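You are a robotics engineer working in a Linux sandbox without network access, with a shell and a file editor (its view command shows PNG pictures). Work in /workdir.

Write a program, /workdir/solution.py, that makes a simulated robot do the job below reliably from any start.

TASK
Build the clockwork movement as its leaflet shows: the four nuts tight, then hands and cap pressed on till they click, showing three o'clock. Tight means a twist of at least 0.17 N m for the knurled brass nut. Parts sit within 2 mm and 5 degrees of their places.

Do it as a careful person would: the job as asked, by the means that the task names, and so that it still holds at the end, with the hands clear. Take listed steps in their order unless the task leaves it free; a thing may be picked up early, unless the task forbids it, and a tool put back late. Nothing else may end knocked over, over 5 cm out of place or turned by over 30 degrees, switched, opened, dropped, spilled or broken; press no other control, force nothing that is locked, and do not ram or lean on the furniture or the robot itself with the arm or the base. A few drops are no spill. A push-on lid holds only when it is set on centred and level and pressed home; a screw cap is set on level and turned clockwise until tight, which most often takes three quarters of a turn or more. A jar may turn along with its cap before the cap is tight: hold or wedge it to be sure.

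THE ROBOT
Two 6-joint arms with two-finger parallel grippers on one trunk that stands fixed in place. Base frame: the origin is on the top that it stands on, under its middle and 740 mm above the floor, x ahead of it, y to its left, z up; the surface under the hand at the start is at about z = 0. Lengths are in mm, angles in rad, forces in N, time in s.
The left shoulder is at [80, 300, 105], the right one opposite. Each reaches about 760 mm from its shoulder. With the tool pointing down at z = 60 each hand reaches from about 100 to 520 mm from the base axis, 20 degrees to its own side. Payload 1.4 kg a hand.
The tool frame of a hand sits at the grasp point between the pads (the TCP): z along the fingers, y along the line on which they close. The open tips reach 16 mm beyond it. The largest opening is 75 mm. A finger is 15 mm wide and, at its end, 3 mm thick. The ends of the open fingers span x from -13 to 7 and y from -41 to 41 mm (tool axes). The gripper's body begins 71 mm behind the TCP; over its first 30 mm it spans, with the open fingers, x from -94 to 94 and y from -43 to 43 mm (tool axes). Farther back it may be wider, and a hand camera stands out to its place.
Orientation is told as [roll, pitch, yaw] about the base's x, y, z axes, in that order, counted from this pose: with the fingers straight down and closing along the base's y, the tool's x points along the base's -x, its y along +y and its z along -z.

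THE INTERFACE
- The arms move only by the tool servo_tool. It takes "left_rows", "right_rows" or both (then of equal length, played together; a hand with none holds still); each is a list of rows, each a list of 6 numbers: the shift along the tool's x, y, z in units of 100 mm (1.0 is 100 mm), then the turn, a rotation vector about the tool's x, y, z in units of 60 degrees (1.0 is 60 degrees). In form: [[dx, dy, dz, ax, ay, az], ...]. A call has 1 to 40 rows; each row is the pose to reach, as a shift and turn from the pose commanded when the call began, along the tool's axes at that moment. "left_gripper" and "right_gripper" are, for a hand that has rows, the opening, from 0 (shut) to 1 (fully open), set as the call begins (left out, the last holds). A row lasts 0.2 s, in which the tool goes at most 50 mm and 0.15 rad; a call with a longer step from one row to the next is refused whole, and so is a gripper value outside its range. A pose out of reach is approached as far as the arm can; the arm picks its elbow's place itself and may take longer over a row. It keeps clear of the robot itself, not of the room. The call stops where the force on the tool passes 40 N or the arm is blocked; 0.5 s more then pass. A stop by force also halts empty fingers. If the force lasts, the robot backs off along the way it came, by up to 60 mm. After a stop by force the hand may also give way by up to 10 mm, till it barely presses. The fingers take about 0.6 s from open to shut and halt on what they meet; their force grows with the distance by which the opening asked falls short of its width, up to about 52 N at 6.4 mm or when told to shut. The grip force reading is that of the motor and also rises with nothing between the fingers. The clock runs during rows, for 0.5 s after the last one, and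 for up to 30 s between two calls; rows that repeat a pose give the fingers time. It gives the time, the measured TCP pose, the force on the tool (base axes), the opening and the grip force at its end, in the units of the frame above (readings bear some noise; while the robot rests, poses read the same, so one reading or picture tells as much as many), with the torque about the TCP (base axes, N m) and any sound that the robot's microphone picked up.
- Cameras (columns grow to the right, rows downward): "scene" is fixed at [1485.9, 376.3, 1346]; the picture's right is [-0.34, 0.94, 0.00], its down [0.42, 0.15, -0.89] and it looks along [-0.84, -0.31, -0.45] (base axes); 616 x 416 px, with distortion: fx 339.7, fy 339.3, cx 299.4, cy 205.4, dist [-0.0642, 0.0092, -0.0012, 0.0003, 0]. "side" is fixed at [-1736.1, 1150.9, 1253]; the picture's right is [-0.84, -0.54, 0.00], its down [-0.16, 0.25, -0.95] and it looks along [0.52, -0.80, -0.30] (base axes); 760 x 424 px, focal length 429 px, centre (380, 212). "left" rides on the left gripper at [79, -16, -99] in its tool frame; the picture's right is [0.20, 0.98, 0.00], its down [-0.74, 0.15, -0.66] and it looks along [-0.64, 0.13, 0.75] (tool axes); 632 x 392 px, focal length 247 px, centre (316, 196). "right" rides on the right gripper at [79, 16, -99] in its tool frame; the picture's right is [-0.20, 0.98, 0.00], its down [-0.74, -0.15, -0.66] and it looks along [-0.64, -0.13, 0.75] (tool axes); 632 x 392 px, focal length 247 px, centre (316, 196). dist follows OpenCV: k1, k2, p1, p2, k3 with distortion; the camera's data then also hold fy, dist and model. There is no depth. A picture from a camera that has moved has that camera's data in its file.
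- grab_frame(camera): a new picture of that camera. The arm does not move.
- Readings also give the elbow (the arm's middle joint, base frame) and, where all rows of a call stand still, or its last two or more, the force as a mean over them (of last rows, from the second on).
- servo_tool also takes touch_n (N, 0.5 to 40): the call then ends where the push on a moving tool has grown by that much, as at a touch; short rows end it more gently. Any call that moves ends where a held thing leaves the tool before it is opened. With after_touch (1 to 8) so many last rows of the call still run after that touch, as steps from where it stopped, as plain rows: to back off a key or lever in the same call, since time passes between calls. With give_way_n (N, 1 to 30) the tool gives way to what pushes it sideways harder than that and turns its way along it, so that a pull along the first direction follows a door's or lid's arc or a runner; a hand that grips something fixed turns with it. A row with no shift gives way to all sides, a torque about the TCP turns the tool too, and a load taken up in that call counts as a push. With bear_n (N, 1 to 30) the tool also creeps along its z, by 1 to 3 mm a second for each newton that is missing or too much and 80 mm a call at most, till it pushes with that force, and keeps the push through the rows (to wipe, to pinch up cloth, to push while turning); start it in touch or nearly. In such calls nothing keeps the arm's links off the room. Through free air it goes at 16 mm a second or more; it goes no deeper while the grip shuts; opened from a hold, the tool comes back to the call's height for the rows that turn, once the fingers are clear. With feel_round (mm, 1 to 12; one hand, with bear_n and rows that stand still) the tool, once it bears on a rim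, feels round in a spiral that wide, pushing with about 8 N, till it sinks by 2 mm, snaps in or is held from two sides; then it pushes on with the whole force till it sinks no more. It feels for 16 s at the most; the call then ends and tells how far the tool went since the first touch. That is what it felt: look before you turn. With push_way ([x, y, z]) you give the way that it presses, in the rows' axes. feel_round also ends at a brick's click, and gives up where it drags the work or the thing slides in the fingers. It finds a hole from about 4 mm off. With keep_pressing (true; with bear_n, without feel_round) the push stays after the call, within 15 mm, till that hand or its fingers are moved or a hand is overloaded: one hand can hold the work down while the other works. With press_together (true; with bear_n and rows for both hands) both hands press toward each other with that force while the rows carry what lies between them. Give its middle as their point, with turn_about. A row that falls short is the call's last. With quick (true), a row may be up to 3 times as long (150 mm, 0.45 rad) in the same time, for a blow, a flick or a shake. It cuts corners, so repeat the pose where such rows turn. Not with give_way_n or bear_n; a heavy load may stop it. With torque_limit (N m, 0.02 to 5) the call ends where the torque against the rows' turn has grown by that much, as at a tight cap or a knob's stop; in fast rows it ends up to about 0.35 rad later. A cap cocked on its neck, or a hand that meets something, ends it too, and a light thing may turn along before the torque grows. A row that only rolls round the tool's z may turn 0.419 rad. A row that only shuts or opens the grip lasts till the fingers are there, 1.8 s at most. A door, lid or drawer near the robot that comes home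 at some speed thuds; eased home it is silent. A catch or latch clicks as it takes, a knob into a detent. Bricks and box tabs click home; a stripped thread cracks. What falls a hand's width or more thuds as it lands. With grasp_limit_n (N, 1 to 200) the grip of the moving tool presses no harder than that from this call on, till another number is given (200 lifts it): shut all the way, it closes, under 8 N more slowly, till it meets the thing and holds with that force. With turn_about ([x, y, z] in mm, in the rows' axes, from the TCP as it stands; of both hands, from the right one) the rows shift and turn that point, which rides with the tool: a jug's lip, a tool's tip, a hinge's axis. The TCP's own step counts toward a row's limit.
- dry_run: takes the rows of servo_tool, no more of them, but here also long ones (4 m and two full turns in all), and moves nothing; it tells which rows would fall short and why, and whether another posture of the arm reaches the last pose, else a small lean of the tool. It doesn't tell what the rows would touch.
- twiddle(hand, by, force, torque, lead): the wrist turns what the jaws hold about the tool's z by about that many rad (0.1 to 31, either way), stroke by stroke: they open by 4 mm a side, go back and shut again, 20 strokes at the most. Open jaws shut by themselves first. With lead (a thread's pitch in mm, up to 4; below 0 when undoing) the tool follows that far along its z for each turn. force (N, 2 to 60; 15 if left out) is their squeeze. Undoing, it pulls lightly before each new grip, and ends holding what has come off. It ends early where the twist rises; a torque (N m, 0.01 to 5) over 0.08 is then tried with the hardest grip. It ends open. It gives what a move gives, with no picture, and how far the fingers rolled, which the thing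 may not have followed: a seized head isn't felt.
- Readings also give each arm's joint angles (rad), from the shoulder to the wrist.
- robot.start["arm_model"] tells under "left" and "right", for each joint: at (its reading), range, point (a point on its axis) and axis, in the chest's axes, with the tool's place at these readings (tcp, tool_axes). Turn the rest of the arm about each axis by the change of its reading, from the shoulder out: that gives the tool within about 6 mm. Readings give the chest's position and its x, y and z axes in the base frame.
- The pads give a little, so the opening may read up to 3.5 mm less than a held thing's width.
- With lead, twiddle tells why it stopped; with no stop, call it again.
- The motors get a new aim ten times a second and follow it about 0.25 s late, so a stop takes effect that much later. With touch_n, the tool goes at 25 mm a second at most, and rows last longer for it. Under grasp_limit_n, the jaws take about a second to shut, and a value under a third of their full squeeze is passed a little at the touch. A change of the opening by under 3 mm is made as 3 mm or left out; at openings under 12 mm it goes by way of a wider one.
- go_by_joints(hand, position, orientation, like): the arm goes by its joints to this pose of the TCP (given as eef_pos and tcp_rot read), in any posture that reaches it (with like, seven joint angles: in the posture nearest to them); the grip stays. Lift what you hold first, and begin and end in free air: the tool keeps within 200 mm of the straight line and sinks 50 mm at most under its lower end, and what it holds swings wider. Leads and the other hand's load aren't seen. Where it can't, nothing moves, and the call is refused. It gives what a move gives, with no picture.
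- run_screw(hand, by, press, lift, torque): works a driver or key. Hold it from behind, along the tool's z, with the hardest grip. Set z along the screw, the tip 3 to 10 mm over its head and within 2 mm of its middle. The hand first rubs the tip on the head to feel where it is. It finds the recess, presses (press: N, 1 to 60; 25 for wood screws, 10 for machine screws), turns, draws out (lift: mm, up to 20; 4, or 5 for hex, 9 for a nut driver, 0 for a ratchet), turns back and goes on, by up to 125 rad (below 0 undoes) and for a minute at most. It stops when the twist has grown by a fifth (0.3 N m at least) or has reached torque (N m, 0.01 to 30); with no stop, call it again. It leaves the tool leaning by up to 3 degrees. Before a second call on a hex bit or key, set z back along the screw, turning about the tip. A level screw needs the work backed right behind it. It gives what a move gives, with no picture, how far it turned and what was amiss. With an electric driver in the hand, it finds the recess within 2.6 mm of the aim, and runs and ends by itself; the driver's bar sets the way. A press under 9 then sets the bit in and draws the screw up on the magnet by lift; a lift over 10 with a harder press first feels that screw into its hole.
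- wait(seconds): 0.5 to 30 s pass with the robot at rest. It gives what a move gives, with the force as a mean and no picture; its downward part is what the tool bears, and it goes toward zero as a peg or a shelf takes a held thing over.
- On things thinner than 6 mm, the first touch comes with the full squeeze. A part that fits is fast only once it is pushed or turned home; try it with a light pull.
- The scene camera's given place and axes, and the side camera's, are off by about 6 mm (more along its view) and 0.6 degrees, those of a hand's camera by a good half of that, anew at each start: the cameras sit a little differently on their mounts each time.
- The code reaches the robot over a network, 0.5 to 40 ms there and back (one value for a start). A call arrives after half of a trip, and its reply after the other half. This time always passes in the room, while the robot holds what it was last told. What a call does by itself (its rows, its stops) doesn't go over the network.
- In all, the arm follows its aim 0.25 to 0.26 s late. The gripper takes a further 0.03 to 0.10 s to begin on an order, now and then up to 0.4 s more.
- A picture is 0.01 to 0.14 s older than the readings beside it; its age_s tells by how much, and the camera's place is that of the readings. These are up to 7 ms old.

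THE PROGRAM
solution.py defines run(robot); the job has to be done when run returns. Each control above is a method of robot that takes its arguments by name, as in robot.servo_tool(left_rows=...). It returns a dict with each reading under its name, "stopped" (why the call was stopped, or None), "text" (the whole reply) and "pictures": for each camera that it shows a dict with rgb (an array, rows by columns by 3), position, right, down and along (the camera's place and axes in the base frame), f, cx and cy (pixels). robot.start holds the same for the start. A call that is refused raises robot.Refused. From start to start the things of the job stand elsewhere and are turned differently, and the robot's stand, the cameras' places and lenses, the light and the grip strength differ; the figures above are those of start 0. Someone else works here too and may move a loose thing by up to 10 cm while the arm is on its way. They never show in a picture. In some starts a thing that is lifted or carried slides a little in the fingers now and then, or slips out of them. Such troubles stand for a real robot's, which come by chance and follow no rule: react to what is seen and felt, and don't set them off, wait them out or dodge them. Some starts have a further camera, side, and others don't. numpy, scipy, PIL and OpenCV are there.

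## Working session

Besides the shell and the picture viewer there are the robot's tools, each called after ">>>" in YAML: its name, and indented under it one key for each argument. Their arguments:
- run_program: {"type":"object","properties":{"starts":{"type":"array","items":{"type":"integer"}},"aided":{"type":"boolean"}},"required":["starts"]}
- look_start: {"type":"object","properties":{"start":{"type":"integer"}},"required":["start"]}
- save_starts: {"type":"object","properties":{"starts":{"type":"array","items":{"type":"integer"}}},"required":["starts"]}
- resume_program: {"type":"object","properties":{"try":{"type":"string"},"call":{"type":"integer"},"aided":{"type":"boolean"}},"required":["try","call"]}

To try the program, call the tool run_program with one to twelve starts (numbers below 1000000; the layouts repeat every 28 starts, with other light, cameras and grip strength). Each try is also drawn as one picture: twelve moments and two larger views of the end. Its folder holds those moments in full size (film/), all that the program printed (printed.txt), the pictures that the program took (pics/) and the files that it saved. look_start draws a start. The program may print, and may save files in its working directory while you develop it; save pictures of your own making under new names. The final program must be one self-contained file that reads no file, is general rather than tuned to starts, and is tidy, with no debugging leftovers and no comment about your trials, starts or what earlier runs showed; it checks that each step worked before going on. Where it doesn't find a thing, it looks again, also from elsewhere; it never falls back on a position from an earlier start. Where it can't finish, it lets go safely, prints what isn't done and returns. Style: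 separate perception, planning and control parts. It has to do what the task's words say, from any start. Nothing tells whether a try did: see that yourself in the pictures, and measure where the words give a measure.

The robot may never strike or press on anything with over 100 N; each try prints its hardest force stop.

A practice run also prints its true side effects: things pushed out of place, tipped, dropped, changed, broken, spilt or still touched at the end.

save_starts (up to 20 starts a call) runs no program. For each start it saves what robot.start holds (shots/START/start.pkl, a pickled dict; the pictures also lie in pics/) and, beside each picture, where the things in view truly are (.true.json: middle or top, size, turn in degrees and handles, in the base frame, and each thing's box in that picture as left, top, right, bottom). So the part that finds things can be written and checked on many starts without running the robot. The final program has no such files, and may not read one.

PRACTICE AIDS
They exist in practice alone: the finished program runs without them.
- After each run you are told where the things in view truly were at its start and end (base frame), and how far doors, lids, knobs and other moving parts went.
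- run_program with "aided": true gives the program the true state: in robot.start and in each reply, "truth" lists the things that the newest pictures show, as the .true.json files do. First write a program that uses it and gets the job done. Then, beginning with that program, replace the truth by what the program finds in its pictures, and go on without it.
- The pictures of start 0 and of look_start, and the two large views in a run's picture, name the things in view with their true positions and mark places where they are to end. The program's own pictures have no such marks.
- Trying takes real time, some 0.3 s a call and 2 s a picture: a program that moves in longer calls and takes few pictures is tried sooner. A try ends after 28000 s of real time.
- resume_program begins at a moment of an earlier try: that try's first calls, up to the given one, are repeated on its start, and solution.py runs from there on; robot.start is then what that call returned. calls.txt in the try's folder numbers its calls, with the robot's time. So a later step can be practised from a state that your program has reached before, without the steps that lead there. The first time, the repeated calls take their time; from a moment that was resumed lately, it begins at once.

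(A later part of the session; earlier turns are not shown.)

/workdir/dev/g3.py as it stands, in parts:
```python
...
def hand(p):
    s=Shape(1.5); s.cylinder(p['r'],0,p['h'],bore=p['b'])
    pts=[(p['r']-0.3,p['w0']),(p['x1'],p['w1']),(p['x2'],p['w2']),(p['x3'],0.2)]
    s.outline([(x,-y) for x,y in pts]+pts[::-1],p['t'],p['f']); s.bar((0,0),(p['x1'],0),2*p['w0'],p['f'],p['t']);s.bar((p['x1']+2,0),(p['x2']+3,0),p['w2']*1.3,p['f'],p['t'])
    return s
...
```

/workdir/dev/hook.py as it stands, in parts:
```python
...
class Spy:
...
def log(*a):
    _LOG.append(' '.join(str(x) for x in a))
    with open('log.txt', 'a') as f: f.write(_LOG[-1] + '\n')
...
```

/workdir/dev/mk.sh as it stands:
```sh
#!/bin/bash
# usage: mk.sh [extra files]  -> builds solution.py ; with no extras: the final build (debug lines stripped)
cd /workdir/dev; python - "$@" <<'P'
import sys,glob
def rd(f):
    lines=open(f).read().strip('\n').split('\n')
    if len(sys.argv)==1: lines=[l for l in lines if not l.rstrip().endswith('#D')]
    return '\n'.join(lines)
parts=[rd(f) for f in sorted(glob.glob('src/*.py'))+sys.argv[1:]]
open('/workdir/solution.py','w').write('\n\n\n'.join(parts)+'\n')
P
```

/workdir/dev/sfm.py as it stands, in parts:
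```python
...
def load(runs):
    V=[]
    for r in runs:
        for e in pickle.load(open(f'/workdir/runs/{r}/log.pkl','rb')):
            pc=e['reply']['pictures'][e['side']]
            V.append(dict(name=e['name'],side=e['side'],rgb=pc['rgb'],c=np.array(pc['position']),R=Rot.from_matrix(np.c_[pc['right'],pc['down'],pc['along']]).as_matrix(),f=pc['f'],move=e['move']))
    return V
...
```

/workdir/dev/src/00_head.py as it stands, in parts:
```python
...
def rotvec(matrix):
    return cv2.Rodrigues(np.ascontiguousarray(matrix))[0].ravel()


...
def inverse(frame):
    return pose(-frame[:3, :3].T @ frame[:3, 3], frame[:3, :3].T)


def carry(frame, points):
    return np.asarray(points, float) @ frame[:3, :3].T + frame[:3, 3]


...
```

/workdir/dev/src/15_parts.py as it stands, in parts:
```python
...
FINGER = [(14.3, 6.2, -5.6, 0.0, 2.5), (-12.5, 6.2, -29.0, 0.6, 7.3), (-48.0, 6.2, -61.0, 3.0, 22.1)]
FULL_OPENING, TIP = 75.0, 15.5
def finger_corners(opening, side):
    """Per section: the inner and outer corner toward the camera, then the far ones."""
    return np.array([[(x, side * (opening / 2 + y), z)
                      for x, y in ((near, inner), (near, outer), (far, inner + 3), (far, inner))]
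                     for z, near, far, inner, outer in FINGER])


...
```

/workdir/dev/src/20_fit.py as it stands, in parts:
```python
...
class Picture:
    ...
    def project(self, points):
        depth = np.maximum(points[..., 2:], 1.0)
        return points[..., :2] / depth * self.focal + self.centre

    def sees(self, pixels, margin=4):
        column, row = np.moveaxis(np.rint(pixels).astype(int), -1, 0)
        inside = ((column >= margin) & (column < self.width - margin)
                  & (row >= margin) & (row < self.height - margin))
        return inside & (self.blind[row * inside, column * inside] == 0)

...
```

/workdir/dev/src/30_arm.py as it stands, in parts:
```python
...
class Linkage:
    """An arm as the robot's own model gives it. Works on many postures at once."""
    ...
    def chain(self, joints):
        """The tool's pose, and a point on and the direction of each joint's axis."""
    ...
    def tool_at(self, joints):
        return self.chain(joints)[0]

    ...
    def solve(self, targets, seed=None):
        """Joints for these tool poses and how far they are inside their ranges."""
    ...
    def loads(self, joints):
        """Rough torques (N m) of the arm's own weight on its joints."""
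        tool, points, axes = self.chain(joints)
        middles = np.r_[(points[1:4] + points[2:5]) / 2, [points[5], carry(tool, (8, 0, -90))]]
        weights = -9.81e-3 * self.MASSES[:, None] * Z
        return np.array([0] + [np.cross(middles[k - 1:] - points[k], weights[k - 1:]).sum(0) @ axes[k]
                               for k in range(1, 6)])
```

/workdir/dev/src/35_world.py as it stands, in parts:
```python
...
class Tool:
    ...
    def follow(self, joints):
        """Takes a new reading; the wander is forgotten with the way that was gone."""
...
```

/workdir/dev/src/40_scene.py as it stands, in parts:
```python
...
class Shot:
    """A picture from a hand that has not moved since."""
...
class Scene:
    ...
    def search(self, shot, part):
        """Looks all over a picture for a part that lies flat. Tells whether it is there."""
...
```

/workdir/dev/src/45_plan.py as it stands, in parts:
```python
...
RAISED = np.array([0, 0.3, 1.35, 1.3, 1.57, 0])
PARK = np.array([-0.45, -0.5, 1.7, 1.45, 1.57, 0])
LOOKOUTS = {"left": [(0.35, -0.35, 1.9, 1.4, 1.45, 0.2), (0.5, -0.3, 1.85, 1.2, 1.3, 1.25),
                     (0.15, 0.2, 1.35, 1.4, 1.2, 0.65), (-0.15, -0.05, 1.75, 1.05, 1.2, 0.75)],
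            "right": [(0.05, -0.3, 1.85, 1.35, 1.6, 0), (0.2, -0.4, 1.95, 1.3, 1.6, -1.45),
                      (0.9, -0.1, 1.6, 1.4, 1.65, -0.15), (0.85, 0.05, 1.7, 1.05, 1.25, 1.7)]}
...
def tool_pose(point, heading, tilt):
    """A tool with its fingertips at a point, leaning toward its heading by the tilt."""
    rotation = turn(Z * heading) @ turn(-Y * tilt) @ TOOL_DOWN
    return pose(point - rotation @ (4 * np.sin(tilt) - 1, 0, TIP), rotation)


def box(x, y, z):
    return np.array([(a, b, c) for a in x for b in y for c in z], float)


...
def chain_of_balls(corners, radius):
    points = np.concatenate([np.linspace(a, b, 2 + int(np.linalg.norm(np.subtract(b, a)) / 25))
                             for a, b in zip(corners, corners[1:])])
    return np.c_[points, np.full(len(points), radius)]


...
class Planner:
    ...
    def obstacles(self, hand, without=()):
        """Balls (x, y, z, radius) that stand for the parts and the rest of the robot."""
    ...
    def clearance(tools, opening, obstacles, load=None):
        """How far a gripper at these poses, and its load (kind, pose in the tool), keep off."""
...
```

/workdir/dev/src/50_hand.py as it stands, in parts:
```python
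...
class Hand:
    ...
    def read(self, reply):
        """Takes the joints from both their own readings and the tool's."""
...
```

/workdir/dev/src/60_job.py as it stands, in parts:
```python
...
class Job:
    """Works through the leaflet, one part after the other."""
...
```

```bash
cd /workdir/dev; cat > x4.py <<'P'
def run(robot):
    import re
    job = Job(Spy(robot)); hand = job.hands[1]; L = hand.linkage
    hand.follow([RAISED])
    out = []
    start = L.tool_at(hand.aim)
    first = True
    for bearing in (-0.15, 1.2):
      for z in (3, 25, 60):
        for tilt in (-0.1, 0, 0.1, 0.25):
            line = []
            for h in (-115, -90, -60, -30, 0, 30, 60, 90, 115):
                if bearing > 1 and (z == 60 or tilt in (-0.1, 0.25)): continue
                rs = np.arange(245, 49, -5)
                tools = np.array([tool_pose(np.r_[L.base + r * np.array([np.cos(bearing), np.sin(bearing)]), z], bearing + np.radians(h), tilt) for r in rs])
                rows = [np.r_[s[:3, 3] / 100, rotvec(s[:3, :3]) * 3 / np.pi].tolist() for s in inverse(start) @ tools]
                try: r = job.robot.dry_run(right_rows=rows)
                except robot.Refused as e: log('refused', e); return
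                if first: log({k: v for k, v in r.items() if k != 'pictures'}); first = False
                q, m = L.solve(tools)
                out.append((bearing, z, tilt, h, r['text'], m))
    pickle.dump(out, open('dry.pkl', 'wb'))
P
./mk.sh hook.py x4.py
```

```text
(no output)
```

>>> run_program:
  starts: [108]
  aided: true

```text
start 108: the program ran to its end; ended at 6 s after 145 calls; force stops 0; side effects: none; picture: runs/024_start108/film.png
truly, at the start (base frame, mm): clock back plate middle [382.0, 61.0, 59.0], turned -88.0 degrees; great wheel middle [222.0, 250.0, 37.0], turned -91.0 degrees; minute wheel middle [320.0, 296.0, 37.0], turned -91.0 degrees; small wheel middle [318.0, 202.0, 37.0], turned -91.0 degrees; escape wheel middle [406.0, 292.0, 37.0], turned -91.0 degrees; blue steel anchor middle [404.0, 202.0, 37.0], turned -91.0 degrees; clock front plate middle [462.0, -302.0, 21.0], turned -106.0 degrees; clock dial middle [425.0, -128.0, 6.0], turned -89.0 degrees; plate rest middle [462.0, -302.0, 7.0], turned -106.0 degrees; peg board middle [307.0, 249.0, 15.0], turned -91.0 degrees; wick pin middle [461.0, 437.0, 66.0], turned -90.0 degrees; wooden wick bridge middle [310.0, 440.0, 9.0], turned -4.0 degrees; wick pin block middle [460.0, 460.0, 20.0], turned 0.0 degrees; wick pin middle [462.0, 485.0, 66.0], turned -90.0 degrees; candle mould foot middle [315.0, 585.0, 13.0], turned -90.0 degrees; clockwork leaflet middle [624.0, 45.0, 133.0], turned -90.0 degrees
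truly, at the end (base frame, mm): clock back plate middle [382.0, 61.0, 59.0], turned -88.0 degrees; great wheel middle [222.0, 250.0, 37.0], turned -91.0 degrees; minute wheel middle [320.0, 296.0, 37.0], turned -91.0 degrees; small wheel middle [318.0, 202.0, 37.0], turned -91.0 degrees; escape wheel middle [406.0, 292.0, 37.0], turned -91.0 degrees; blue steel anchor middle [404.0, 202.0, 37.0], turned -91.0 degrees; clock front plate middle [462.0, -302.0, 21.0], turned -106.0 degrees; clock dial middle [425.0, -128.0, 6.0], turned -89.0 degrees; peg board middle [307.0, 249.0, 15.0], turned -91.0 degrees; wick pin middle [461.0, 437.0, 66.0], turned -90.0 degrees; plate rest middle [462.0, -302.0, 7.0], turned -106.0 degrees; wooden wick bridge middle [310.0, 440.0, 9.0], turned -4.0 degrees; wick pin block middle [460.0, 460.0, 20.0], turned 0.0 degrees; wick pin middle [462.0, 485.0, 66.0], turned -90.0 degrees; candle mould foot middle [315.0, 585.0, 13.0], turned -90.0 degrees; clockwork leaflet middle [624.0, 45.0, 133.0], turned -90.0 degrees
```

```bash
cd /workdir/runs/024_start108; cut -c1-900 log.txt; python - <<'P'
import pickle,re,numpy as np
O=pickle.load(open('dry.pkl','rb')); rs=np.arange(245,49,-5)
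print(O[4][4][:1200])
P
```

```text
{'stopped': None, 'text': "right hand would fall short: row 23, 24, 25, 26, 27, 28, 29, 30, 31, 32, 33, 34, 35, 36, 37, 38, 39, 40 (row 23: the arm would meet the robot's body; short by 6.0 mm and 0.0 rad; no clear posture reaches the last pose from here)", 'right hand would fall short': "row 23, 24, 25, 26, 27, 28, 29, 30, 31, 32, 33, 34, 35, 36, 37, 38, 39, 40 (row 23: the arm would meet the robot's body; short by 6.0 mm and 0.0 rad; no clear posture reaches the last pose from here)", 'truth': [{'name': 'clock back plate', 'centre': [382.0, 61.0, 59.0], 'size': [156.0, 216.0, 118.0], 'yaw': -88.0, 'tilt': 0, 'foot_top_z': [0.0, 119.0]}, {'name': 'great wheel', 'centre': [222.0, 250.0, 37.0], 'size': [82.0, 82.0, 54.0], 'yaw': -91.0, 'tilt': 0, 'foot_top_z': [10.0, 64.0]}, {'name': 'minute wheel', 'centre': [320.0, 296.0, 37.0], 'size': [62.0, 62.0, 54.0], 'yaw': -91.0, 'tilt': 0, 'foot
right hand would fall short: row 21, 22, 23, 24, 25, 26, 27, 28, 29, 30, 31, 32, 33, 34, 35, 36, 37, 38, 39, 40 (row 21: the arm would meet the robot's body; short by 6.0 mm and 0.0 rad; no clear posture reaches the last pose from here)
```

```bash
cd /workdir/runs/024_start108; python - <<'P'
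import pickle,re,numpy as np,itertools
O=pickle.load(open('dry.pkl','rb')); rs=np.arange(245,49,-5)
print('h: -115 -90 -60 -30 0 30 60 90 115')
for key,g in itertools.groupby(O,key=lambda o:o[:3]):
    s=[]
    for o in g:
        m=re.search(r'\(row (\d+): ([^;]*);',o[4])
        ik=np.flatnonzero(o[5]<0.0)
        s.append('%3d%s/%3d'%(rs[int(m.group(1))-1] if m else 0,'B' if m and 'body' in m.group(2) else 'j' if m else ' ', rs[ik[0]] if len(ik) else 0))
    print(key,' '.join(s))
print({re.search(r'\(row (\d+): ([^;]*);',o[4]).group(2) for o in O if '(row' in o[4]})
P
```

```text
h: -115 -90 -60 -30 0 30 60 90 115
(-0.15, 3, -0.1) 135B/  0 125B/  0 105B/  0  85B/  0 145B/  0 145B/  0 105B/  0 120B/  0 135B/  0
(-0.15, 3, 0) 140B/  0 125B/  0 115B/  0 100B/  0 160B/  0 150B/  0 115B/  0 120B/  0 140B/  0
(-0.15, 3, 0.1) 140B/  0 125B/  0 120B/  0 110B/  0 175B/  0 160B/  0 120B/  0 125B/  0 140B/  0
(-0.15, 3, 0.25) 135B/ 50 125B/  0 125B/  0 115B/  0 190B/  0 170B/  0 125B/  0 125B/  0 140B/ 50
(-0.15, 25, -0.1) 140B/  0 125B/  0 110B/  0  75B/  0 140B/  0 140B/  0 110B/  0 125B/  0 140B/  0
(-0.15, 25, 0) 140B/  0 125B/  0 115B/  0  80B/  0 150B/  0 145B/  0 115B/  0 125B/  0 140B/  0
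(-0.15, 25, 0.1) 140B/  0 125B/  0 120B/  0  90B/  0 165B/  0 155B/  0 125B/  0 125B/  0 140B/  0
(-0.15, 25, 0.25) 135B/ 50 125B/  0 130B/  0 105B/  0 190B/  0 165B/  0 130B/  0 125B/  0 135B/ 50
(-0.15, 60, -0.1) 135B/ 50 115B/  0 105B/  0  75B/  0 110B/  0 110B/  0 105B/  0 115B/  0 135B/ 50
(-0.15, 60, 0) 130B/ 55 115B/  0 110B/  0  80B/  0 125B/  0 120B/  0 110B/  0 115B/  0 130B/ 55
(-0.15, 60, 0.1) 130B/ 65 115B/  0 115B/  0  85B/  0 145B/  0 130B/  0 115B/  0 115B/  0 130B/ 65
(-0.15, 60, 0.25) 120B/ 80 115B/ 60 120B/  0  95B/  0 170B/  0 145B/  0 120B/  0 115B/ 60 120B/ 80
(1.2, 3, 0) 155B/  0 155B/  0 125B/  0 100B/  0 160B/  0 150B/  0 155B/  0 160B/  0 245j/  0
(1.2, 3, 0.1) 155B/  0 160B/  0 130B/  0 110B/  0 175B/  0 160B/  0 160B/  0 160B/  0 245j/  0
(1.2, 25, 0) 150B/  0 150B/  0 125B/  0  90B/  0 150B/  0 145B/  0 150B/  0 150B/  0 245j/  0
(1.2, 25, 0.1) 150B/  0 150B/  0 130B/  0  95B/  0 165B/  0 155B/  0 150B/  0 150B/  0 245j/  0
{'joint 6 at its end (1 is at the shoulder)', "the arm would meet the robot's body"}
```

```bash
cd /workdir/dev; cat > x4.py <<'P'
def run(robot):
    job = Job(Spy(robot)); out = []
    for hand, sgn in zip(job.hands, (-1, 1)):
      L = hand.linkage
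      hand.follow([RAISED], opening=38)
      start = L.tool_at(hand.aim)
      for bearing in ((-0.15, 0.7, 1.3) if sgn > 0 else (-0.15,)):
        for z in (3, 30, 80, 140):
          for tilt in (-0.35, -0.2, 0, 0.2, 0.45):
            for h in (-105, -90, -75, -60, -45, -35, -25, -15, 0, 20, 45, 70, 90):
                if (bearing > 0 or sgn < 0) and (z > 30 or tilt in (-0.35, 0.45)): continue
                rs = np.arange(245, 49, -5); b = bearing * sgn
                tools = np.array([tool_pose(np.r_[L.base + r * np.array([np.cos(b), np.sin(b)]), z], b + sgn * np.radians(h), tilt) for r in rs])
                rows = [np.r_[s[:3, 3] / 100, rotvec(s[:3, :3]) * 3 / np.pi].tolist() for s in inverse(start) @ tools]
                q, m = L.solve(tools)
                if m[0] < 0: out.append((hand.side, bearing, z, tilt, h, '(row 1: joint;', m, q, tools)); continue
                r = job.robot.dry_run(**{hand.side + '_rows': rows})
                out.append((hand.side, bearing, z, tilt, h, r['text'], m, q, tools))
      hand.follow([PARK])
    pickle.dump(out, open('dry.pkl', 'wb'))
P
./mk.sh hook.py x4.py
```

```text
(no output)
```

>>> run_program:
  starts: [108]
  aided: true

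```text
start 108: the program ran to its end; ended at 24 s after 480 calls; force stops 0; side effects: none; picture: runs/025_start108/film.png
truly, at the start (base frame, mm): clock back plate middle [382.0, 61.0, 59.0], turned -88.0 degrees; great wheel middle [222.0, 250.0, 37.0], turned -91.0 degrees; minute wheel middle [320.0, 296.0, 37.0], turned -91.0 degrees; small wheel middle [318.0, 202.0, 37.0], turned -91.0 degrees; escape wheel middle [406.0, 292.0, 37.0], turned -91.0 degrees; blue steel anchor middle [404.0, 202.0, 37.0], turned -91.0 degrees; clock front plate middle [462.0, -302.0, 21.0], turned -106.0 degrees; clock dial middle [425.0, -128.0, 6.0], turned -89.0 degrees; plate rest middle [462.0, -302.0, 7.0], turned -106.0 degrees; peg board middle [307.0, 249.0, 15.0], turned -91.0 degrees; wick pin middle [461.0, 437.0, 66.0], turned -90.0 degrees; wooden wick bridge middle [310.0, 440.0, 9.0], turned -4.0 degrees; wick pin block middle [460.0, 460.0, 20.0], turned 0.0 degrees; wick pin middle [462.0, 485.0, 66.0], turned -90.0 degrees; candle mould foot middle [315.0, 585.0, 13.0], turned -90.0 degrees; clockwork leaflet middle [624.0, 45.0, 133.0], turned -90.0 degrees
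truly, at the end (base frame, mm): clock back plate middle [382.0, 61.0, 59.0], turned -88.0 degrees; minute wheel middle [320.0, 296.0, 37.0], turned -91.0 degrees; small wheel middle [318.0, 202.0, 37.0], turned -91.0 degrees; escape wheel middle [406.0, 292.0, 37.0], turned -91.0 degrees; blue steel anchor middle [404.0, 202.0, 37.0], turned -91.0 degrees; clock front plate middle [462.0, -302.0, 21.0], turned -106.0 degrees; clock dial middle [425.0, -128.0, 6.0], turned -89.0 degrees; wooden wick bridge middle [310.0, 440.0, 9.0], turned -4.0 degrees; peg board middle [307.0, 249.0, 15.0], turned -91.0 degrees; wick pin middle [461.0, 437.0, 66.0], turned -90.0 degrees; wick pin middle [462.0, 485.0, 66.0], turned -90.0 degrees; candle mould foot middle [315.0, 585.0, 13.0], turned -90.0 degrees; wick pin block middle [460.0, 460.0, 20.0], turned 0.0 degrees; plate rest middle [462.0, -302.0, 7.0], turned -106.0 degrees
```

```bash
cd /workdir/runs/025_start108; python - <<'P'
import pickle,re,numpy as np,itertools
O=pickle.load(open('dry.pkl','rb')); rs=np.arange(245,49,-5)
print(' '*26,' '.join('%4d'%h for h in (-105, -90, -75, -60, -45, -35, -25, -15, 0, 20, 45, 70, 90)))
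for key,g in itertools.groupby(O,key=lambda o:o[:4]):
    s=[]
    for o in g:
        m=re.search(r'\(row (\d+): ([^;]*);',o[5])
        s.append('%3d%s'%(rs[int(m.group(1))-1] if m else 0,' ' if m and 'body' in m.group(2) else 'j' if m else ' '))
    print('%-26s'%str(key),' '.join(s))
P
```

```text
                           -105  -90  -75  -60  -45  -35  -25  -15    0   20   45   70   90
('left', -0.15, 3, -0.2)   115  105   95   85   75   70   90  110  135  135  120   90   95 
('left', -0.15, 3, 0)      110  105  105  100   90   85  115  130  160  160  120  100  100 
('left', -0.15, 3, 0.2)    110  110  110  110  105  100  125  155  185  185  120  105  105 
('left', -0.15, 30, -0.2)  110  105  100   90   80   70   75   95  120  125  110   95  100 
('left', -0.15, 30, 0)     115  110  105  100   90   85   80  115  150  150  110  105  105 
('left', -0.15, 30, 0.2)   110  110  110  110  105  100   95  140  180  175  110  110  110 
('right', -0.15, 3, -0.35) 115  100   90   70   55   65   80   95  115  120  115   85   95 
('right', -0.15, 3, -0.2)  115  105  100   90   75   70   90  110  135  135  120   95  100 
('right', -0.15, 3, 0)     110  105  105  100   90   85  115  130  160  160  120  100  105 
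('right', -0.15, 3, 0.2)   110  110  110  110  105  100  125  155  185  185  120  105  105 
('right', -0.15, 3, 0.45)  165j 105  110  120  120  115  130  180  200  200  120  110  105 
('right', -0.15, 30, -0.35) 110  105   95   85   70   60   65   85  105  105  105   90  100 
('right', -0.15, 30, -0.2) 110  105  100   90   80   70   75  100  120  125  110   95  105 
('right', -0.15, 30, 0)    115  110  105  100   95   85   80  115  150  150  110  105  105 
('right', -0.15, 30, 0.2)  110  110  110  110  105  100   95  140  180  175  110  110  110 
('right', -0.15, 30, 0.45) 165j 105  110  120  120  120  135  175  210  205  120  115  105 
('right', -0.15, 80, -0.35)  95   85   85   85   80   80   75   70   75   80   80   80   85 
('right', -0.15, 80, -0.2)  95   90   85   85   85   80   75   70   85   90   80   85   85 
('right', -0.15, 80, 0)     95   90   90   90   85   85   80   75  105  100   85   90   90 
('right', -0.15, 80, 0.2)   95   95   95   95   90   85   85   80  135  130   95   95   95 
('right', -0.15, 80, 0.45) 165j 105j 100  100  100   95   90   85  185  175  100  100  100j
('right', -0.15, 140, -0.35) 155j 170j 245j 245j 245j 245j 245j 245j 245j 245j 245j 245j 170j
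('right', -0.15, 140, -0.2) 150j 155j 160j 175j 245j 245j 245j 245j 245j 245j 245j 165j 150j
('right', -0.15, 140, 0)   155j 145j 135j 125j 115j 115j 110j 110j 110j 110j 115j 130j 145j
('right', -0.15, 140, 0.2) 190j 155j 130j 110j  95j  85j  80j  80j  75j  80j  95j 120j 155j
('right', -0.15, 140, 0.45) 245j 210j 155j 120j 100j  85j  75j  65j  60j  70j 100j 140j 215j
('right', 0.7, 3, -0.2)    110  105   95   85   75   70   90  110  135  135  120  105  125 
('right', 0.7, 3, 0)       110  105  105  100   90   85  115  130  160  160  120  105  120 
('right', 0.7, 3, 0.2)     110  110  110  110  105  100  130  155  190  185  120  105  115 
('right', 0.7, 30, -0.2)   110  105  100   90   80   70   75  100  120  125  110  100  110 
('right', 0.7, 30, 0)      115  110  110  105   95   85   80  115  150  150  110  105  105 
('right', 0.7, 30, 0.2)    110  110  115  110  110  100   95  140  180  175  110  115  110 
('right', 1.3, 3, -0.2)    140  140  130  120  110  105  100  110  135  135  235  245  245 
('right', 1.3, 3, 0)       140  145  140  130  120  115  115  130  160  160  140  145  140 
('right', 1.3, 3, 0.2)     225  245  145  140  135  125  130  155  185  185  145  145  140 
('right', 1.3, 30, -0.2)   130  130  130  125  120  115  110  110  120  125  235  130  235 
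('right', 1.3, 30, 0)      130  130  130  125  120  115  110  115  150  150  130  130  135 
('right', 1.3, 30, 0.2)    130  135  135  130  125  120  115  140  180  175  135  130  135 
```

```bash
cd /workdir; python - <<'P'
import cv2
a=cv2.imread('shots/4/pics/000_scene.png'); 
print(a.shape)
cv2.imwrite('/tmp/a.png',cv2.resize(a[120:260,190:420],None,fx=5,fy=5,interpolation=cv2.INTER_CUBIC))
P
```

```text
(416, 616, 3)
```

View /tmp/a.png

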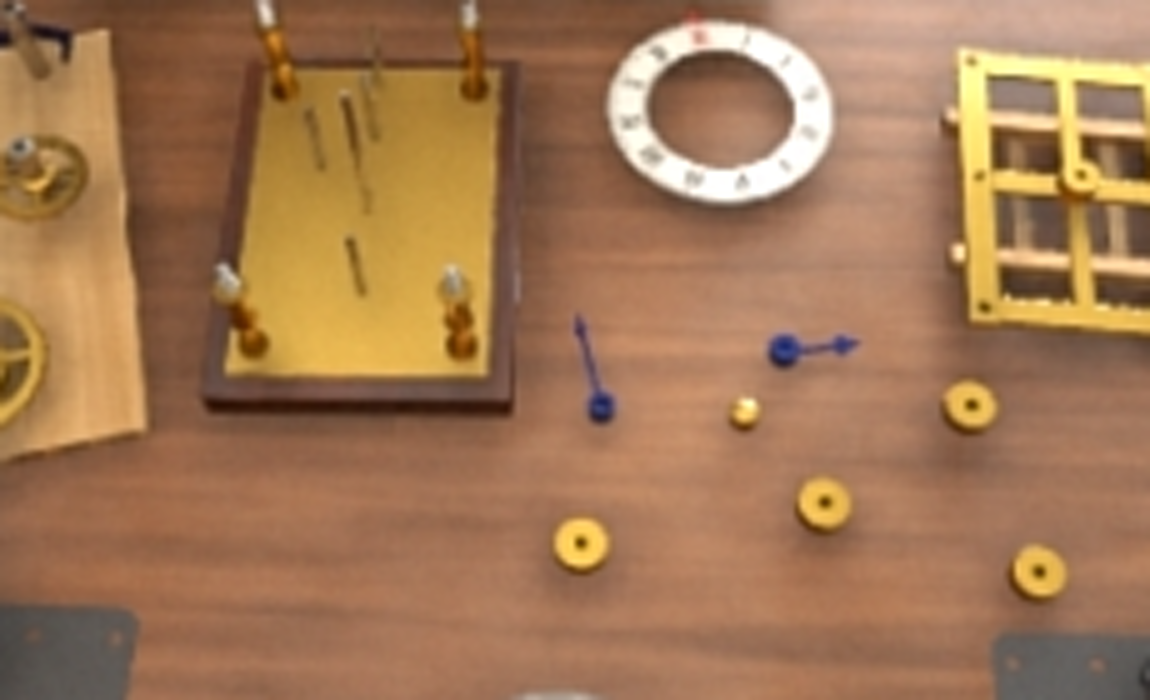

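```bash
cd /workdir; python - <<'P'
import cv2,numpy as np
a=cv2.imread('shots/4/pics/000_scene.png'); b=cv2.imread('shots/0/pics/000_scene.png')
A=cv2.resize(a[200:400,100:520],None,fx=2.4,fy=2.4,interpolation=cv2.INTER_CUBIC)
B=cv2.resize(b[200:330,180:432],(A.shape[1],520),interpolation=cv2.INTER_CUBIC)
cv2.imwrite('/tmp/a.png',np.r_[A,B])
P
```

```text
(no output)
```

View /tmp/a.png

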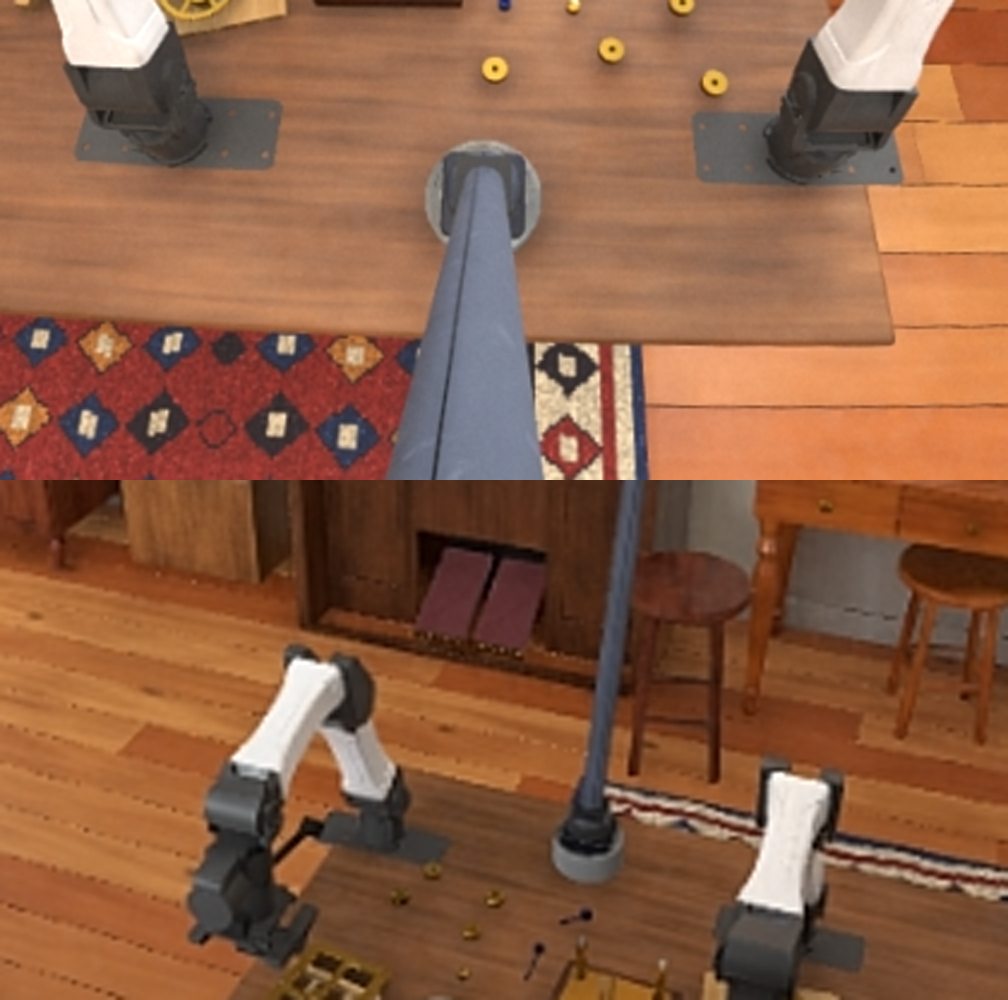

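```bash
cd /workdir/dev; cat use.py | head -20; cat > t10.py <<'P'
import pickle,re,numpy as np,sys
src=''.join(open('src/'+f).read()+'\n\n' for f in sorted(__import__('os').listdir('src')))
exec(src)
from scipy.optimize import least_squares
O=pickle.load(open('../runs/025_start108/dry.pkl','rb')); rs=np.arange(245,49,-5)
s=pickle.load(open('../shots/4/start.pkl','rb')); L=Linkage(s,'right')
D=[]
for o in O:
    m=re.search(r'\(row (\d+): ([^;]*);',o[5])
    if o[0]=='right' and m and 'body' in m.group(2) and int(m.group(1))>1 and o[1]<1:
        k=int(m.group(1))-1; D.append((o[1:5],(o[7][k]+o[7][k-1])/2))
Q=np.array([d[1] for d in D]); T,P,A=L.chain(Q)
def solids(p,opening=38):
    x0,x1,y0,y1,z0,z1,bx,by,cy,_,_=p
    pieces=[box((-94,bx),(-by,by),(-130,-71)),box((x0,x1),(y0,y1),(z0,z1)),box((-64,14),(-opening/2-cy,opening/2+cy),(-71,-52))]
    for side in (1,-1):
        tip,knee,root=finger_corners(opening,side); pieces+=[np.r_[tip+(0,0,TIP-FINGER[0][0]),knee],np.r_[knee,root]]
    return [np.unique(ConvexHull(q).equations.round(5),axis=0) for q in pieces]
def gaps(p,detail=False):
    S=solids(p); out=[]
    for t,pts in zip(T,P):
        B=np.r_[chain_of_balls([(*L.base,0),pts[0],pts[1]],p[9]),chain_of_balls([pts[1],pts[2]],p[10])]
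        x=carry(inverse(t),B[:,:3]); g=[((x@f[:,:3].T+f[:,3]).max(1)-B[:,3]).min() for f in S]
        out.append((min(g),int(np.argmin(g))))
    return out if detail else np.array(out)[:,0]
p0=np.array([55,105,-8,42,-130,-82,20,46,26,45,35.])
r=least_squares(lambda p:np.r_[gaps(p),0.4*(p-p0)],p0,diff_step=0.02,loss='soft_l1',f_scale=3)
print(r.x.round(1)); g=gaps(r.x,True); print(np.percentile([a for a,b in g],[0,5,25,50,75,95,100]).round(1))
import itertools
for key,it in itertools.groupby(zip(D,g),key=lambda z:z[0][0][:3]):
    if key[0]<0: print('%-20s'%str(key),' '.join('%3.0f/%d'%z[1] for z in it))
P
python t10.py
```

```text
import glob,pickle,sys,json
for _f in sorted(glob.glob('/workdir/dev/src/*.py')): exec(compile(open(_f).read(),_f,'exec'),globals())
np.set_printoptions(precision=3,suppress=True,linewidth=200)
def overlay(pic,outlines,scale=3,pad=15,box=None,rot=True):
    px=np.concatenate([o.pixels for o in outlines]) if outlines else np.zeros((0,2))
    if box is None:
        if len(px)==0: box=(0,0,632,392)
        else: box=(max(0,int(px[:,0].min())-pad),max(0,int(px[:,1].min())-pad),min(632,int(px[:,0].max())+pad),min(392,int(px[:,1].max())+pad))
    x0,y0,x1,y1=box
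    if scale>20: scale=scale/max(x1-x0,y1-y0)
    im=cv2.resize(pic.rgb[y0:y1,x0:x1],None,fx=scale,fy=scale,interpolation=cv2.INTER_CUBIC)
    for k,o in enumerate(outlines):
        for p,n in zip(o.pixels,o.normals):
            c=(p-[x0,y0]+0.5)*scale-0.5; t=np.array([-n[1],n[0]])*1.5
            cv2.line(im,tuple(np.rint((c-t)*8).astype(int).tolist()),tuple(np.rint((c+t)*8).astype(int).tolist()),[(0,255,255),(255,0,255),(0,255,0),(255,0,0)][k%4],1,cv2.LINE_AA,3)
    return im[::-1,::-1].copy() if rot else im
def sheet(ims,out='/tmp/a.png',width=1700):
    rows=[[]]
    for i in ims:
        if sum(j.shape[1]+3 for j in rows[-1])+i.shape[1]>width and rows[-1]: rows.append([])
[  55.    96.6    1.5   36.2 -118.7  -85.8  -14.1   53.8   17.2   36.4
   24.3]
[-10.9  -7.5  -2.9   0.2   2.8   8.9  17.9]
(-0.15, 3, -0.35)      6/0  -2/0  -3/6  -1/2  -8/5  -1/1  -4/1  -5/1   3/1   2/1   2/1  -1/1  -3/0
(-0.15, 3, -0.2)       5/0   1/0  -2/6  -3/2   4/2   1/1  -1/1  -9/1   1/1  -7/1   5/1  -3/4  -4/0
(-0.15, 3, 0)         -1/0  -1/0  -3/0   0/6  -3/2   2/2   8/1  -5/1   8/1  -1/1   3/1  -2/4  -1/0
(-0.15, 3, 0.2)       -1/0   2/0  -1/0  -5/6 -10/2  -5/2  11/1   1/1  11/1   1/1   0/1  -8/0  -3/0
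(-0.15, 3, 0.45)      -2/0  -1/0  -4/0   2/2  -4/2  10/1   6/1   1/1  -5/1  -3/1  -4/0  -1/0
(-0.15, 30, -0.35)     2/0   3/0  -3/6  -3/2   0/5   0/5   3/1  -2/1   3/1  -2/1   9/1  -5/4  -2/0
(-0.15, 30, -0.2)      0/0   1/0  -1/6  -3/2   2/2   1/1   2/1   2/1   1/1   1/1   4/1  -6/4   1/0
(-0.15, 30, 0)         3/0   4/0  -3/0  -7/6   0/2   2/2  -6/1  -8/1  -2/1 -10/1  -4/1  -2/4  -1/0
(-0.15, 30, 0.2)      -1/0   2/0  -1/0 -10/6  -5/2   0/2  -2/1  -3/1  11/1  -3/1  -7/1  -3/0   2/0
(-0.15, 30, 0.45)     -2/0  -1/0  -5/6  -3/2  -4/2  12/1   4/1   8/1  -6/1  -4/1   0/0  -1/0
(-0.15, 80, -0.35)     6/2   2/2   9/6   3/6   1/5   9/5  11/1  -4/1  -7/1  -7/1  -0/1   3/4   2/2
(-0.15, 80, -0.2)      4/2   5/2   7/6   0/6   3/5   8/5  10/5  -2/1  -1/1  -3/1  -0/3   5/4   4/2
(-0.15, 80, 0)         6/2   6/2   6/2  -0/6   1/5   6/2   6/2   1/1  -1/1 -11/1   1/3   5/4   6/2
(-0.15, 80, 0.2)      11/2   7/2   3/2  -2/6  -3/2  -2/2   4/2   2/1   6/1  -6/1  -3/2   2/2   7/2
(-0.15, 80, 0.45)      7/2  -6/6  -3/2   1/2   1/2  -1/2   8/1  -9/1  -3/2   4/2
```

```bash
cd /workdir/dev; cat > t11.py <<'P'
from use import *
s=pickle.load(open('../shots/4/start.pkl','rb'))
class R: start=s
job=Job(R); 
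def cover(hand,q,pts):
    hand.tool.joints=np.array(q,float); hand.tool.loads=hand.linkage.loads(hand.tool.joints); hand.tool.errors[:]=0; hand.opening=0
    sh=Shot(hand,s['pictures'][hand.side]); seen=carry(inverse(hand.camera.frame),pts)
    ok=np.ones(len(pts),bool)
    for d in ((18,0,0),(-18,0,0),(0,18,0),(0,-18,0)):
        p=carry(inverse(hand.camera.frame),pts+d); ok&=sh.picture.sees(sh.picture.project(p).clip(-9,9999),10)&(p[:,2]>40)
    return ok&(np.linalg.norm(seen,axis=1)<350)
xs=np.arange(480,80,-20); ys=np.arange(140,-381,-20)
pts=np.array([(x,y,10) for x in xs for y in ys],float)
if __name__=='__main__':
    h=job.hands[1]
    C=np.array([cover(h,q,pts) for q in LOOKOUTS['right']]).reshape(4,len(xs),len(ys))
    for i,x in enumerate(xs): print('%3d'%x,' '.join('%x'%sum(C[k,i,j]<<k for k in range(4)) for j in range(len(ys))))
    print('y from',ys[0],'to',ys[-1])
    for q in LOOKOUTS['right']: print(h.linkage.tool_at(q)[:3,3])
    # extra lookout for the near zone
    near=(pts[:,0]<=260)&(pts[:,1]<=60)&(pts[:,1]>=-360)&(np.hypot(pts[:,0]-60,pts[:,1]+300)>75)
    cnt=C.reshape(4,-1)[1:].sum(0); w=near*np.where(cnt==0,1,np.where(cnt==1,0.3,0.03))
    rng=np.random.default_rng(0); best=[]
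    obst=job.planner.obstacles(h)
    for _ in range(2500):
        q=np.round(rng.uniform([-0.6,-0.9,1.4,0.9,1.0,-2],[1.1,0.1,2.4,1.5,2.1,2])*20)/20; t=h.linkage.tool_at(q)
        if not 150<t[2,3]<230 or job.planner.clearance([t],0,obst)[0]<30 or t[1,3]<-420: continue
        best.append(((cover(h,q,pts)*w).sum(),q,t[:3,3]))
    print(w.sum())
    for b in sorted(best,key=lambda b:-b[0])[:6]: print(b)
P
python t11.py
```

```text
480 0 0 0 0 0 0 0 0 0 0 0 0 0 0 0 0 0 0 0 0 0 0 0 0 0 0 0
460 0 0 0 0 0 0 0 0 0 0 0 0 0 0 0 0 0 0 0 0 0 0 2 2 2 0 0
440 0 0 0 0 0 0 0 0 0 0 0 0 0 0 0 0 0 0 0 0 2 2 2 2 2 0 0
420 0 0 0 0 0 0 0 0 0 0 0 0 0 0 0 0 0 0 0 2 2 2 2 2 2 0 0
400 0 0 0 0 0 0 0 0 0 0 0 0 0 0 0 0 0 0 3 3 3 3 3 2 3 0 0
380 0 0 0 8 8 8 8 0 0 0 0 0 0 0 0 0 5 7 3 3 3 3 3 3 3 1 1
360 8 8 8 8 8 8 8 0 0 0 0 0 4 4 5 5 5 5 7 3 3 3 3 3 3 1 1
340 8 8 8 8 8 8 0 0 0 0 4 4 4 5 5 5 5 7 3 3 3 3 3 3 3 1 1
320 8 8 8 8 8 8 0 0 0 4 4 4 5 5 5 5 7 3 3 3 3 3 3 3 1 1 1
300 8 8 8 8 8 0 0 0 4 4 4 5 5 5 5 7 7 3 3 3 3 3 3 3 1 1 1
280 8 8 8 8 8 0 0 0 4 4 4 4 4 4 4 7 3 3 3 3 3 3 3 3 1 1 1
260 8 8 8 8 8 0 0 4 4 4 4 4 4 4 4 2 2 2 2 2 2 3 3 3 1 1 1
240 8 8 8 8 8 8 8 c c c c c c 4 0 2 2 2 2 2 2 2 2 2 0 0 0
220 8 8 8 8 8 8 c c c c c c c 8 0 2 2 2 2 2 2 2 2 2 0 0 0
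200 8 8 8 8 8 8 c c c c c c 8 8 8 0 2 2 2 2 2 2 2 2 0 0 0
180 8 8 8 8 8 8 c c c c c 8 8 8 8 0 2 2 2 2 2 2 2 2 0 0 0
160 0 8 8 8 8 8 c c c c 8 8 8 8 8 0 2 2 2 2 2 2 2 2 0 0 0
140 0 8 8 8 8 8 c c c 8 8 8 8 8 0 0 0 2 2 2 2 2 2 2 0 0 0
120 0 0 8 8 8 8 c c c 8 8 8 8 8 0 0 0 2 2 2 2 2 2 0 0 0 0
100 0 0 0 8 8 8 c c 8 8 8 8 8 8 0 0 0 0 2 2 2 0 0 0 0 0 0
y from 140 to -380
[ 260.24  -294.871  178.569]
[ 289.552 -302.944  182.925]
[ 229.979 -117.453  202.196]
[229.093  34.847 180.521]
68.47999999999999
(np.float64(47.91), array([ 0.1 , -0.85,  2.35,  1.1 ,  1.1 ,  1.1 ]), array([ 198.052, -175.182,  170.977]))
(np.float64(47.010000000000005), array([-0.  , -0.6 ,  2.05,  1.5 ,  1.1 ,  0.5 ]), array([ 169.296, -205.773,  195.913]))
(np.float64(46.99), array([ 0.95, -0.75,  2.1 ,  1.45,  1.65,  0.75]), array([ 114.102, -195.415,  171.453]))
(np.float64(46.0), array([ 0.1 , -0.65,  2.1 ,  1.45,  1.1 ,  0.35]), array([ 157.996, -200.844,  185.29 ]))
(np.float64(44.76), array([-0.35, -0.2 ,  1.95,  1.5 ,  1.  ,  0.85]), array([ 259.139, -247.461,  187.401]))
(np.float64(44.7), array([ 0.45, -0.75,  2.3 ,  1.3 ,  1.95, -1.  ]), array([ 212.087, -333.053,  150.787]))
```

```bash
cd /workdir/dev; cat > t12.py <<'P'
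from t11 import *
h=job.hands[1]
area=(pts[:,0]<=380)&(pts[:,1]<=60)&(pts[:,1]>=-360)&(np.hypot(pts[:,0]-60,pts[:,1]+300)>75)
cnt=sum(cover(h,q,pts).astype(int) for q in LOOKOUTS['right'][1:])
rng=np.random.default_rng(0); C=[]; obst=job.planner.obstacles(h)
for _ in range(9000):
    q=np.round(rng.uniform([-0.6,-0.9,1.3,0.9,1.0,-1.9],[1.1,0.2,2.4,1.45,2.1,1.9])*20)/20; t=h.linkage.tool_at(q)
    if not 175<t[2,3]<230 or t[1,3]<-420 or t[0,3]>400 or np.hypot(t[0,3]-60,t[1,3]+300)<150 or job.planner.clearance([t],0,obst)[0]<40: continue
    C.append((q,t[:3,3],cover(h,q,pts)))
M=np.array([c[2] for c in C]); print(len(C))
def val(c): return (area*(np.minimum(c,1)+0.25*np.minimum(c,2))).sum(-1)
pick=[0,1]
for it in range(6):
    k=it%2; pick[k]=int(np.argmax(val(cnt+M[pick[1-k]]+M.astype(int))))
for k in pick: print(C[k][:2])
tot=(cnt+M[pick[0]]+M[pick[1]]).reshape(len(xs),len(ys))
for i,x in enumerate(xs): print('%3d'%x,' '.join(map(str,tot[i])))
P
python t12.py
```

```text
1108
(array([ 0.55, -0.1 ,  1.8 ,  1.4 ,  1.2 ,  1.5 ]), array([220.11 , -83.064, 182.648]))
(array([-0.25, -0.6 ,  2.2 ,  1.  ,  1.1 ,  1.05]), array([ 284.926, -244.488,  188.87 ]))
480 0 0 0 0 0 0 0 0 0 0 0 0 0 0 0 0 0 0 0 0 0 0 0 0 0 0 0
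460 0 0 0 0 0 0 0 0 0 0 0 0 0 0 0 0 0 0 0 0 0 0 1 1 1 0 0
440 0 0 0 0 0 0 0 0 0 0 0 0 0 0 0 0 0 0 0 0 1 1 1 1 1 0 0
420 0 0 0 0 0 0 0 0 0 0 0 0 0 0 1 1 1 1 1 2 2 1 1 1 1 0 0
400 0 0 0 0 0 0 0 0 0 0 0 0 0 0 1 1 1 1 2 2 2 2 1 1 1 0 0
380 0 0 0 1 1 1 2 1 1 1 1 1 1 0 1 1 2 3 2 2 2 2 2 2 1 0 0
360 1 1 1 1 2 2 2 1 1 1 1 1 2 2 2 2 2 2 3 2 2 2 2 2 2 1 0
340 1 1 1 2 2 2 1 1 1 1 2 2 2 2 2 2 2 3 2 2 2 2 2 2 2 1 0
320 1 1 1 2 2 2 1 1 1 2 2 2 2 2 2 2 3 2 2 2 2 2 2 2 1 1 1
300 1 1 1 1 2 1 1 1 2 2 2 2 2 2 1 3 3 2 2 2 2 2 2 2 1 1 1
280 1 1 1 1 2 1 1 1 2 2 2 2 2 1 1 3 2 2 2 2 2 2 2 2 1 1 1
260 1 1 1 1 2 1 1 2 2 2 2 2 2 1 1 1 2 2 2 2 2 2 2 2 1 1 1
240 1 1 1 1 1 2 2 3 3 3 3 3 2 1 0 1 2 2 2 2 2 2 2 2 1 1 1
220 1 1 1 1 1 2 3 3 3 3 3 3 2 1 0 1 2 2 2 2 2 2 2 2 1 1 1
200 1 1 1 1 1 1 3 3 3 3 3 3 2 2 2 1 3 2 2 2 2 2 2 2 1 1 1
180 1 1 1 1 1 1 3 3 3 3 3 2 2 2 2 1 2 3 3 2 2 2 2 2 1 1 1
160 0 1 1 1 1 1 2 3 3 3 2 2 2 2 2 1 2 2 2 1 1 2 2 2 1 1 1
140 0 1 1 1 1 1 2 3 3 2 2 2 2 2 1 1 1 2 2 1 1 1 1 1 0 1 1
120 0 0 1 1 1 1 2 2 3 2 2 2 2 2 1 1 1 2 1 1 1 1 1 0 0 0 0
100 0 0 0 1 1 1 2 2 2 2 2 2 2 2 1 1 1 1 1 1 1 0 0 0 0 0 0
```

```bash
cd /workdir; sed -n '/CKPT s4/,/CKPT s5/p' runs/023_start108/log.txt | cut -c1-230; cat dev/src/10_shape.py | sed -n 95,142p
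```

```text
CKPT s4 call 118
front plate right gap 10.4 tilt 0.40 score 13.4
    travel 120 spare 2.0 [ -0.7  -2.1   2.5 |  0.1  -0.1  -0.7]
    look 121 right front  0.70/433/8 | dial 0.71/92/3
      true: wickpi [462, 485, 66, -90, 2]
    settle 123 [-0.4  1.7  1.6] [ 0.3  0.5 -0.7]
    at grip [ -0.2  -0.2   0.2 | -0.0   0.1   0.0]
    width 19.7 [  0.3  -0.4   0.1 | -0.2   0.1   0.0]
    look 127 right front  0.68/382/1 | dial 0.74/102/4
      true: frontpl [452, -302, 30, -105, 2] wickpi [461, 437, 66, -90, 2] wickpi [462, 485, 66, -90, 2]
    in tool [  0.8  -0.2   0.7 | -0.4  -0.8  -0.6]
    travel 128 spare 2.0 [ -2.9  -2.6  -9.4 | -1.1   1.3   0.3]
    look 129 right back p 0.50/96/4 | !!front  0.26/386/17 | dial 0.77/89/2 | !!great  0.28/116/3 | anchor 0.43/29/7 | minute 0.43/183/4 | small  0.46/80/3 | escape 0.50/93/2 | NEAR front plate True 0.59
      true: frontpl [378, 57, 126, -82, 1] clockle [629, 180, 133, -99, 0] wickpi [461, 437, 66, -90, 2] wickpi [462, 485, 66, -90, 2]
    settle 135 [  0.6  -0.6 -13.6] [-2.6 -2.  -3. ] [-0.9 -0.  -0.1] [-0.5  0.9  1. ] [-0.1  0.7 -0.4] [-0.2 -0.9 -1.2]
    gate 136 t 254 [  1.2  -0.5  32.9 |  0.1  -0.3   0.0] F [ 1.   1.3 -2.8] w 19.0
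    look 138 right back p 0.60/76/6 | front  0.61/398/0 | dial 0.72/103/1 | !!great  0.41/109/4 | anchor 0.63/39/6 | minute 0.50/149/2 | small  0.45/68/2 | !!escape 0.37/37/1
      true: frontpl [381, 61, 105, -88, 1] wickpi [461, 437, 66, -90, 2] wickpi [462, 485, 66, -90, 2]
    lowered 141 t 261 [  0.3  -0.3   0.5 |  0.5  -0.4   0.0] F [ 1.4  1.1 -1.5] w 19.0
    look 144 right back p 0.59/159/6 | front  0.67/423/3 | dial 0.74/88/2 | great  0.46/61/10 | anchor 0.61/122/2 | minute 0.45/119/1 | small  0.49/97/1 | !!escape 0.40/58/7
      true: frontpl [382, 61, 85, -88, 0] wickpi [461, 437, 66, -90, 2] wickpi [462, 485, 66, -90, 2]
    released 144 t 263 [ -0.4  -0.3  -0.1 | -0.2   0.0   0.0] F [2.6 2.4 1.8] w 33.2
CKPT s5 call 144
        sight = unit(eye - self.edges[:, :3])
        facing = np.maximum((sight * self.edges[:, 6:9]).sum(1),
                            (sight * self.edges[:, 9:]).sum(1)) > 0.05
        points, tangents = [self.edges[facing, :3]], [self.edges[facing, 3:6]]
        offset = eye - self.rods[:, :3]
        radius, slope = self.rods[:, 3], self.rods[:, 4]
        cosine = (radius + slope * offset[:, 2]) / (np.hypot(offset[:, 0], offset[:, 1]) + 1e-9)
        seen = np.abs(cosine) < 0.95
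        for side in (-1, 1):
            angle = np.arctan2(offset[seen, 1], offset[seen, 0]) + side * np.arccos(cosine[seen])
            radial = np.c_[np.cos(angle), np.sin(angle), np.zeros(len(angle))]
            points.append(self.rods[seen, :3] + radius[seen, None] * radial)
            tangents.append(unit(Z + slope[seen, None] * radial))
        return np.concatenate(points), np.concatenate(tangents)

    def hides(self, points, eye, grow):
        """Which points (in the part's frame) lie behind its solids, grown by so much."""
        way = (eye - points)[:, None, :] + 1e-9
        start = points[:, None, :]

        def slab(origin, speed, low, high):
            a, b = (low - grow - origin) / speed, (high + grow - origin) / speed
            return np.minimum(a, b), np.maximum(a, b)

        enter, leave = slab(start[..., 2], way[..., 2], self.drums[:, 3], self.drums[:, 4])
        offset, level = start[..., :2] - self.drums[:, :2], way[..., :2]
        nearest = -(offset * level).sum(-1) / (level ** 2).sum(-1)
        enter, leave = np.maximum(enter, 0), np.minimum(leave, 1)
        closest = offset + np.clip(nearest, enter, leave)[..., None] * level
        hidden = ((enter < leave) & (np.linalg.norm(closest, axis=-1) < self.drums[:, 2] + grow))
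        blocks = self.blocks
        enter, leave = slab(start[..., 2], way[..., 2], blocks[:, 5], blocks[:, 6])
        offset = start[..., :2] - blocks[:, :2]
        for half, yaw in ((blocks[:, 2], blocks[:, 4]), (blocks[:, 3], blocks[:, 4] + np.pi / 2)):
            axis = np.c_[np.cos(yaw), np.sin(yaw)]
            near, far = slab((offset * axis).sum(-1), (level * axis).sum(-1), -half, half)
            enter, leave = np.maximum(enter, near), np.minimum(leave, far)
        return hidden.any(1) | (np.maximum(enter, 0) < np.minimum(leave, 1)).any(1)


def rectangle(half_x, half_y, at=(0, 0)):
    return [(at[0] + sx * half_x, at[1] + sy * half_y)
            for sx, sy in ((1, 1), (-1, 1), (-1, -1), (1, -1))]



def polar(radius, angle):
    return radius * np.stack([np.cos(angle), np.sin(angle)], axis=-1)
```

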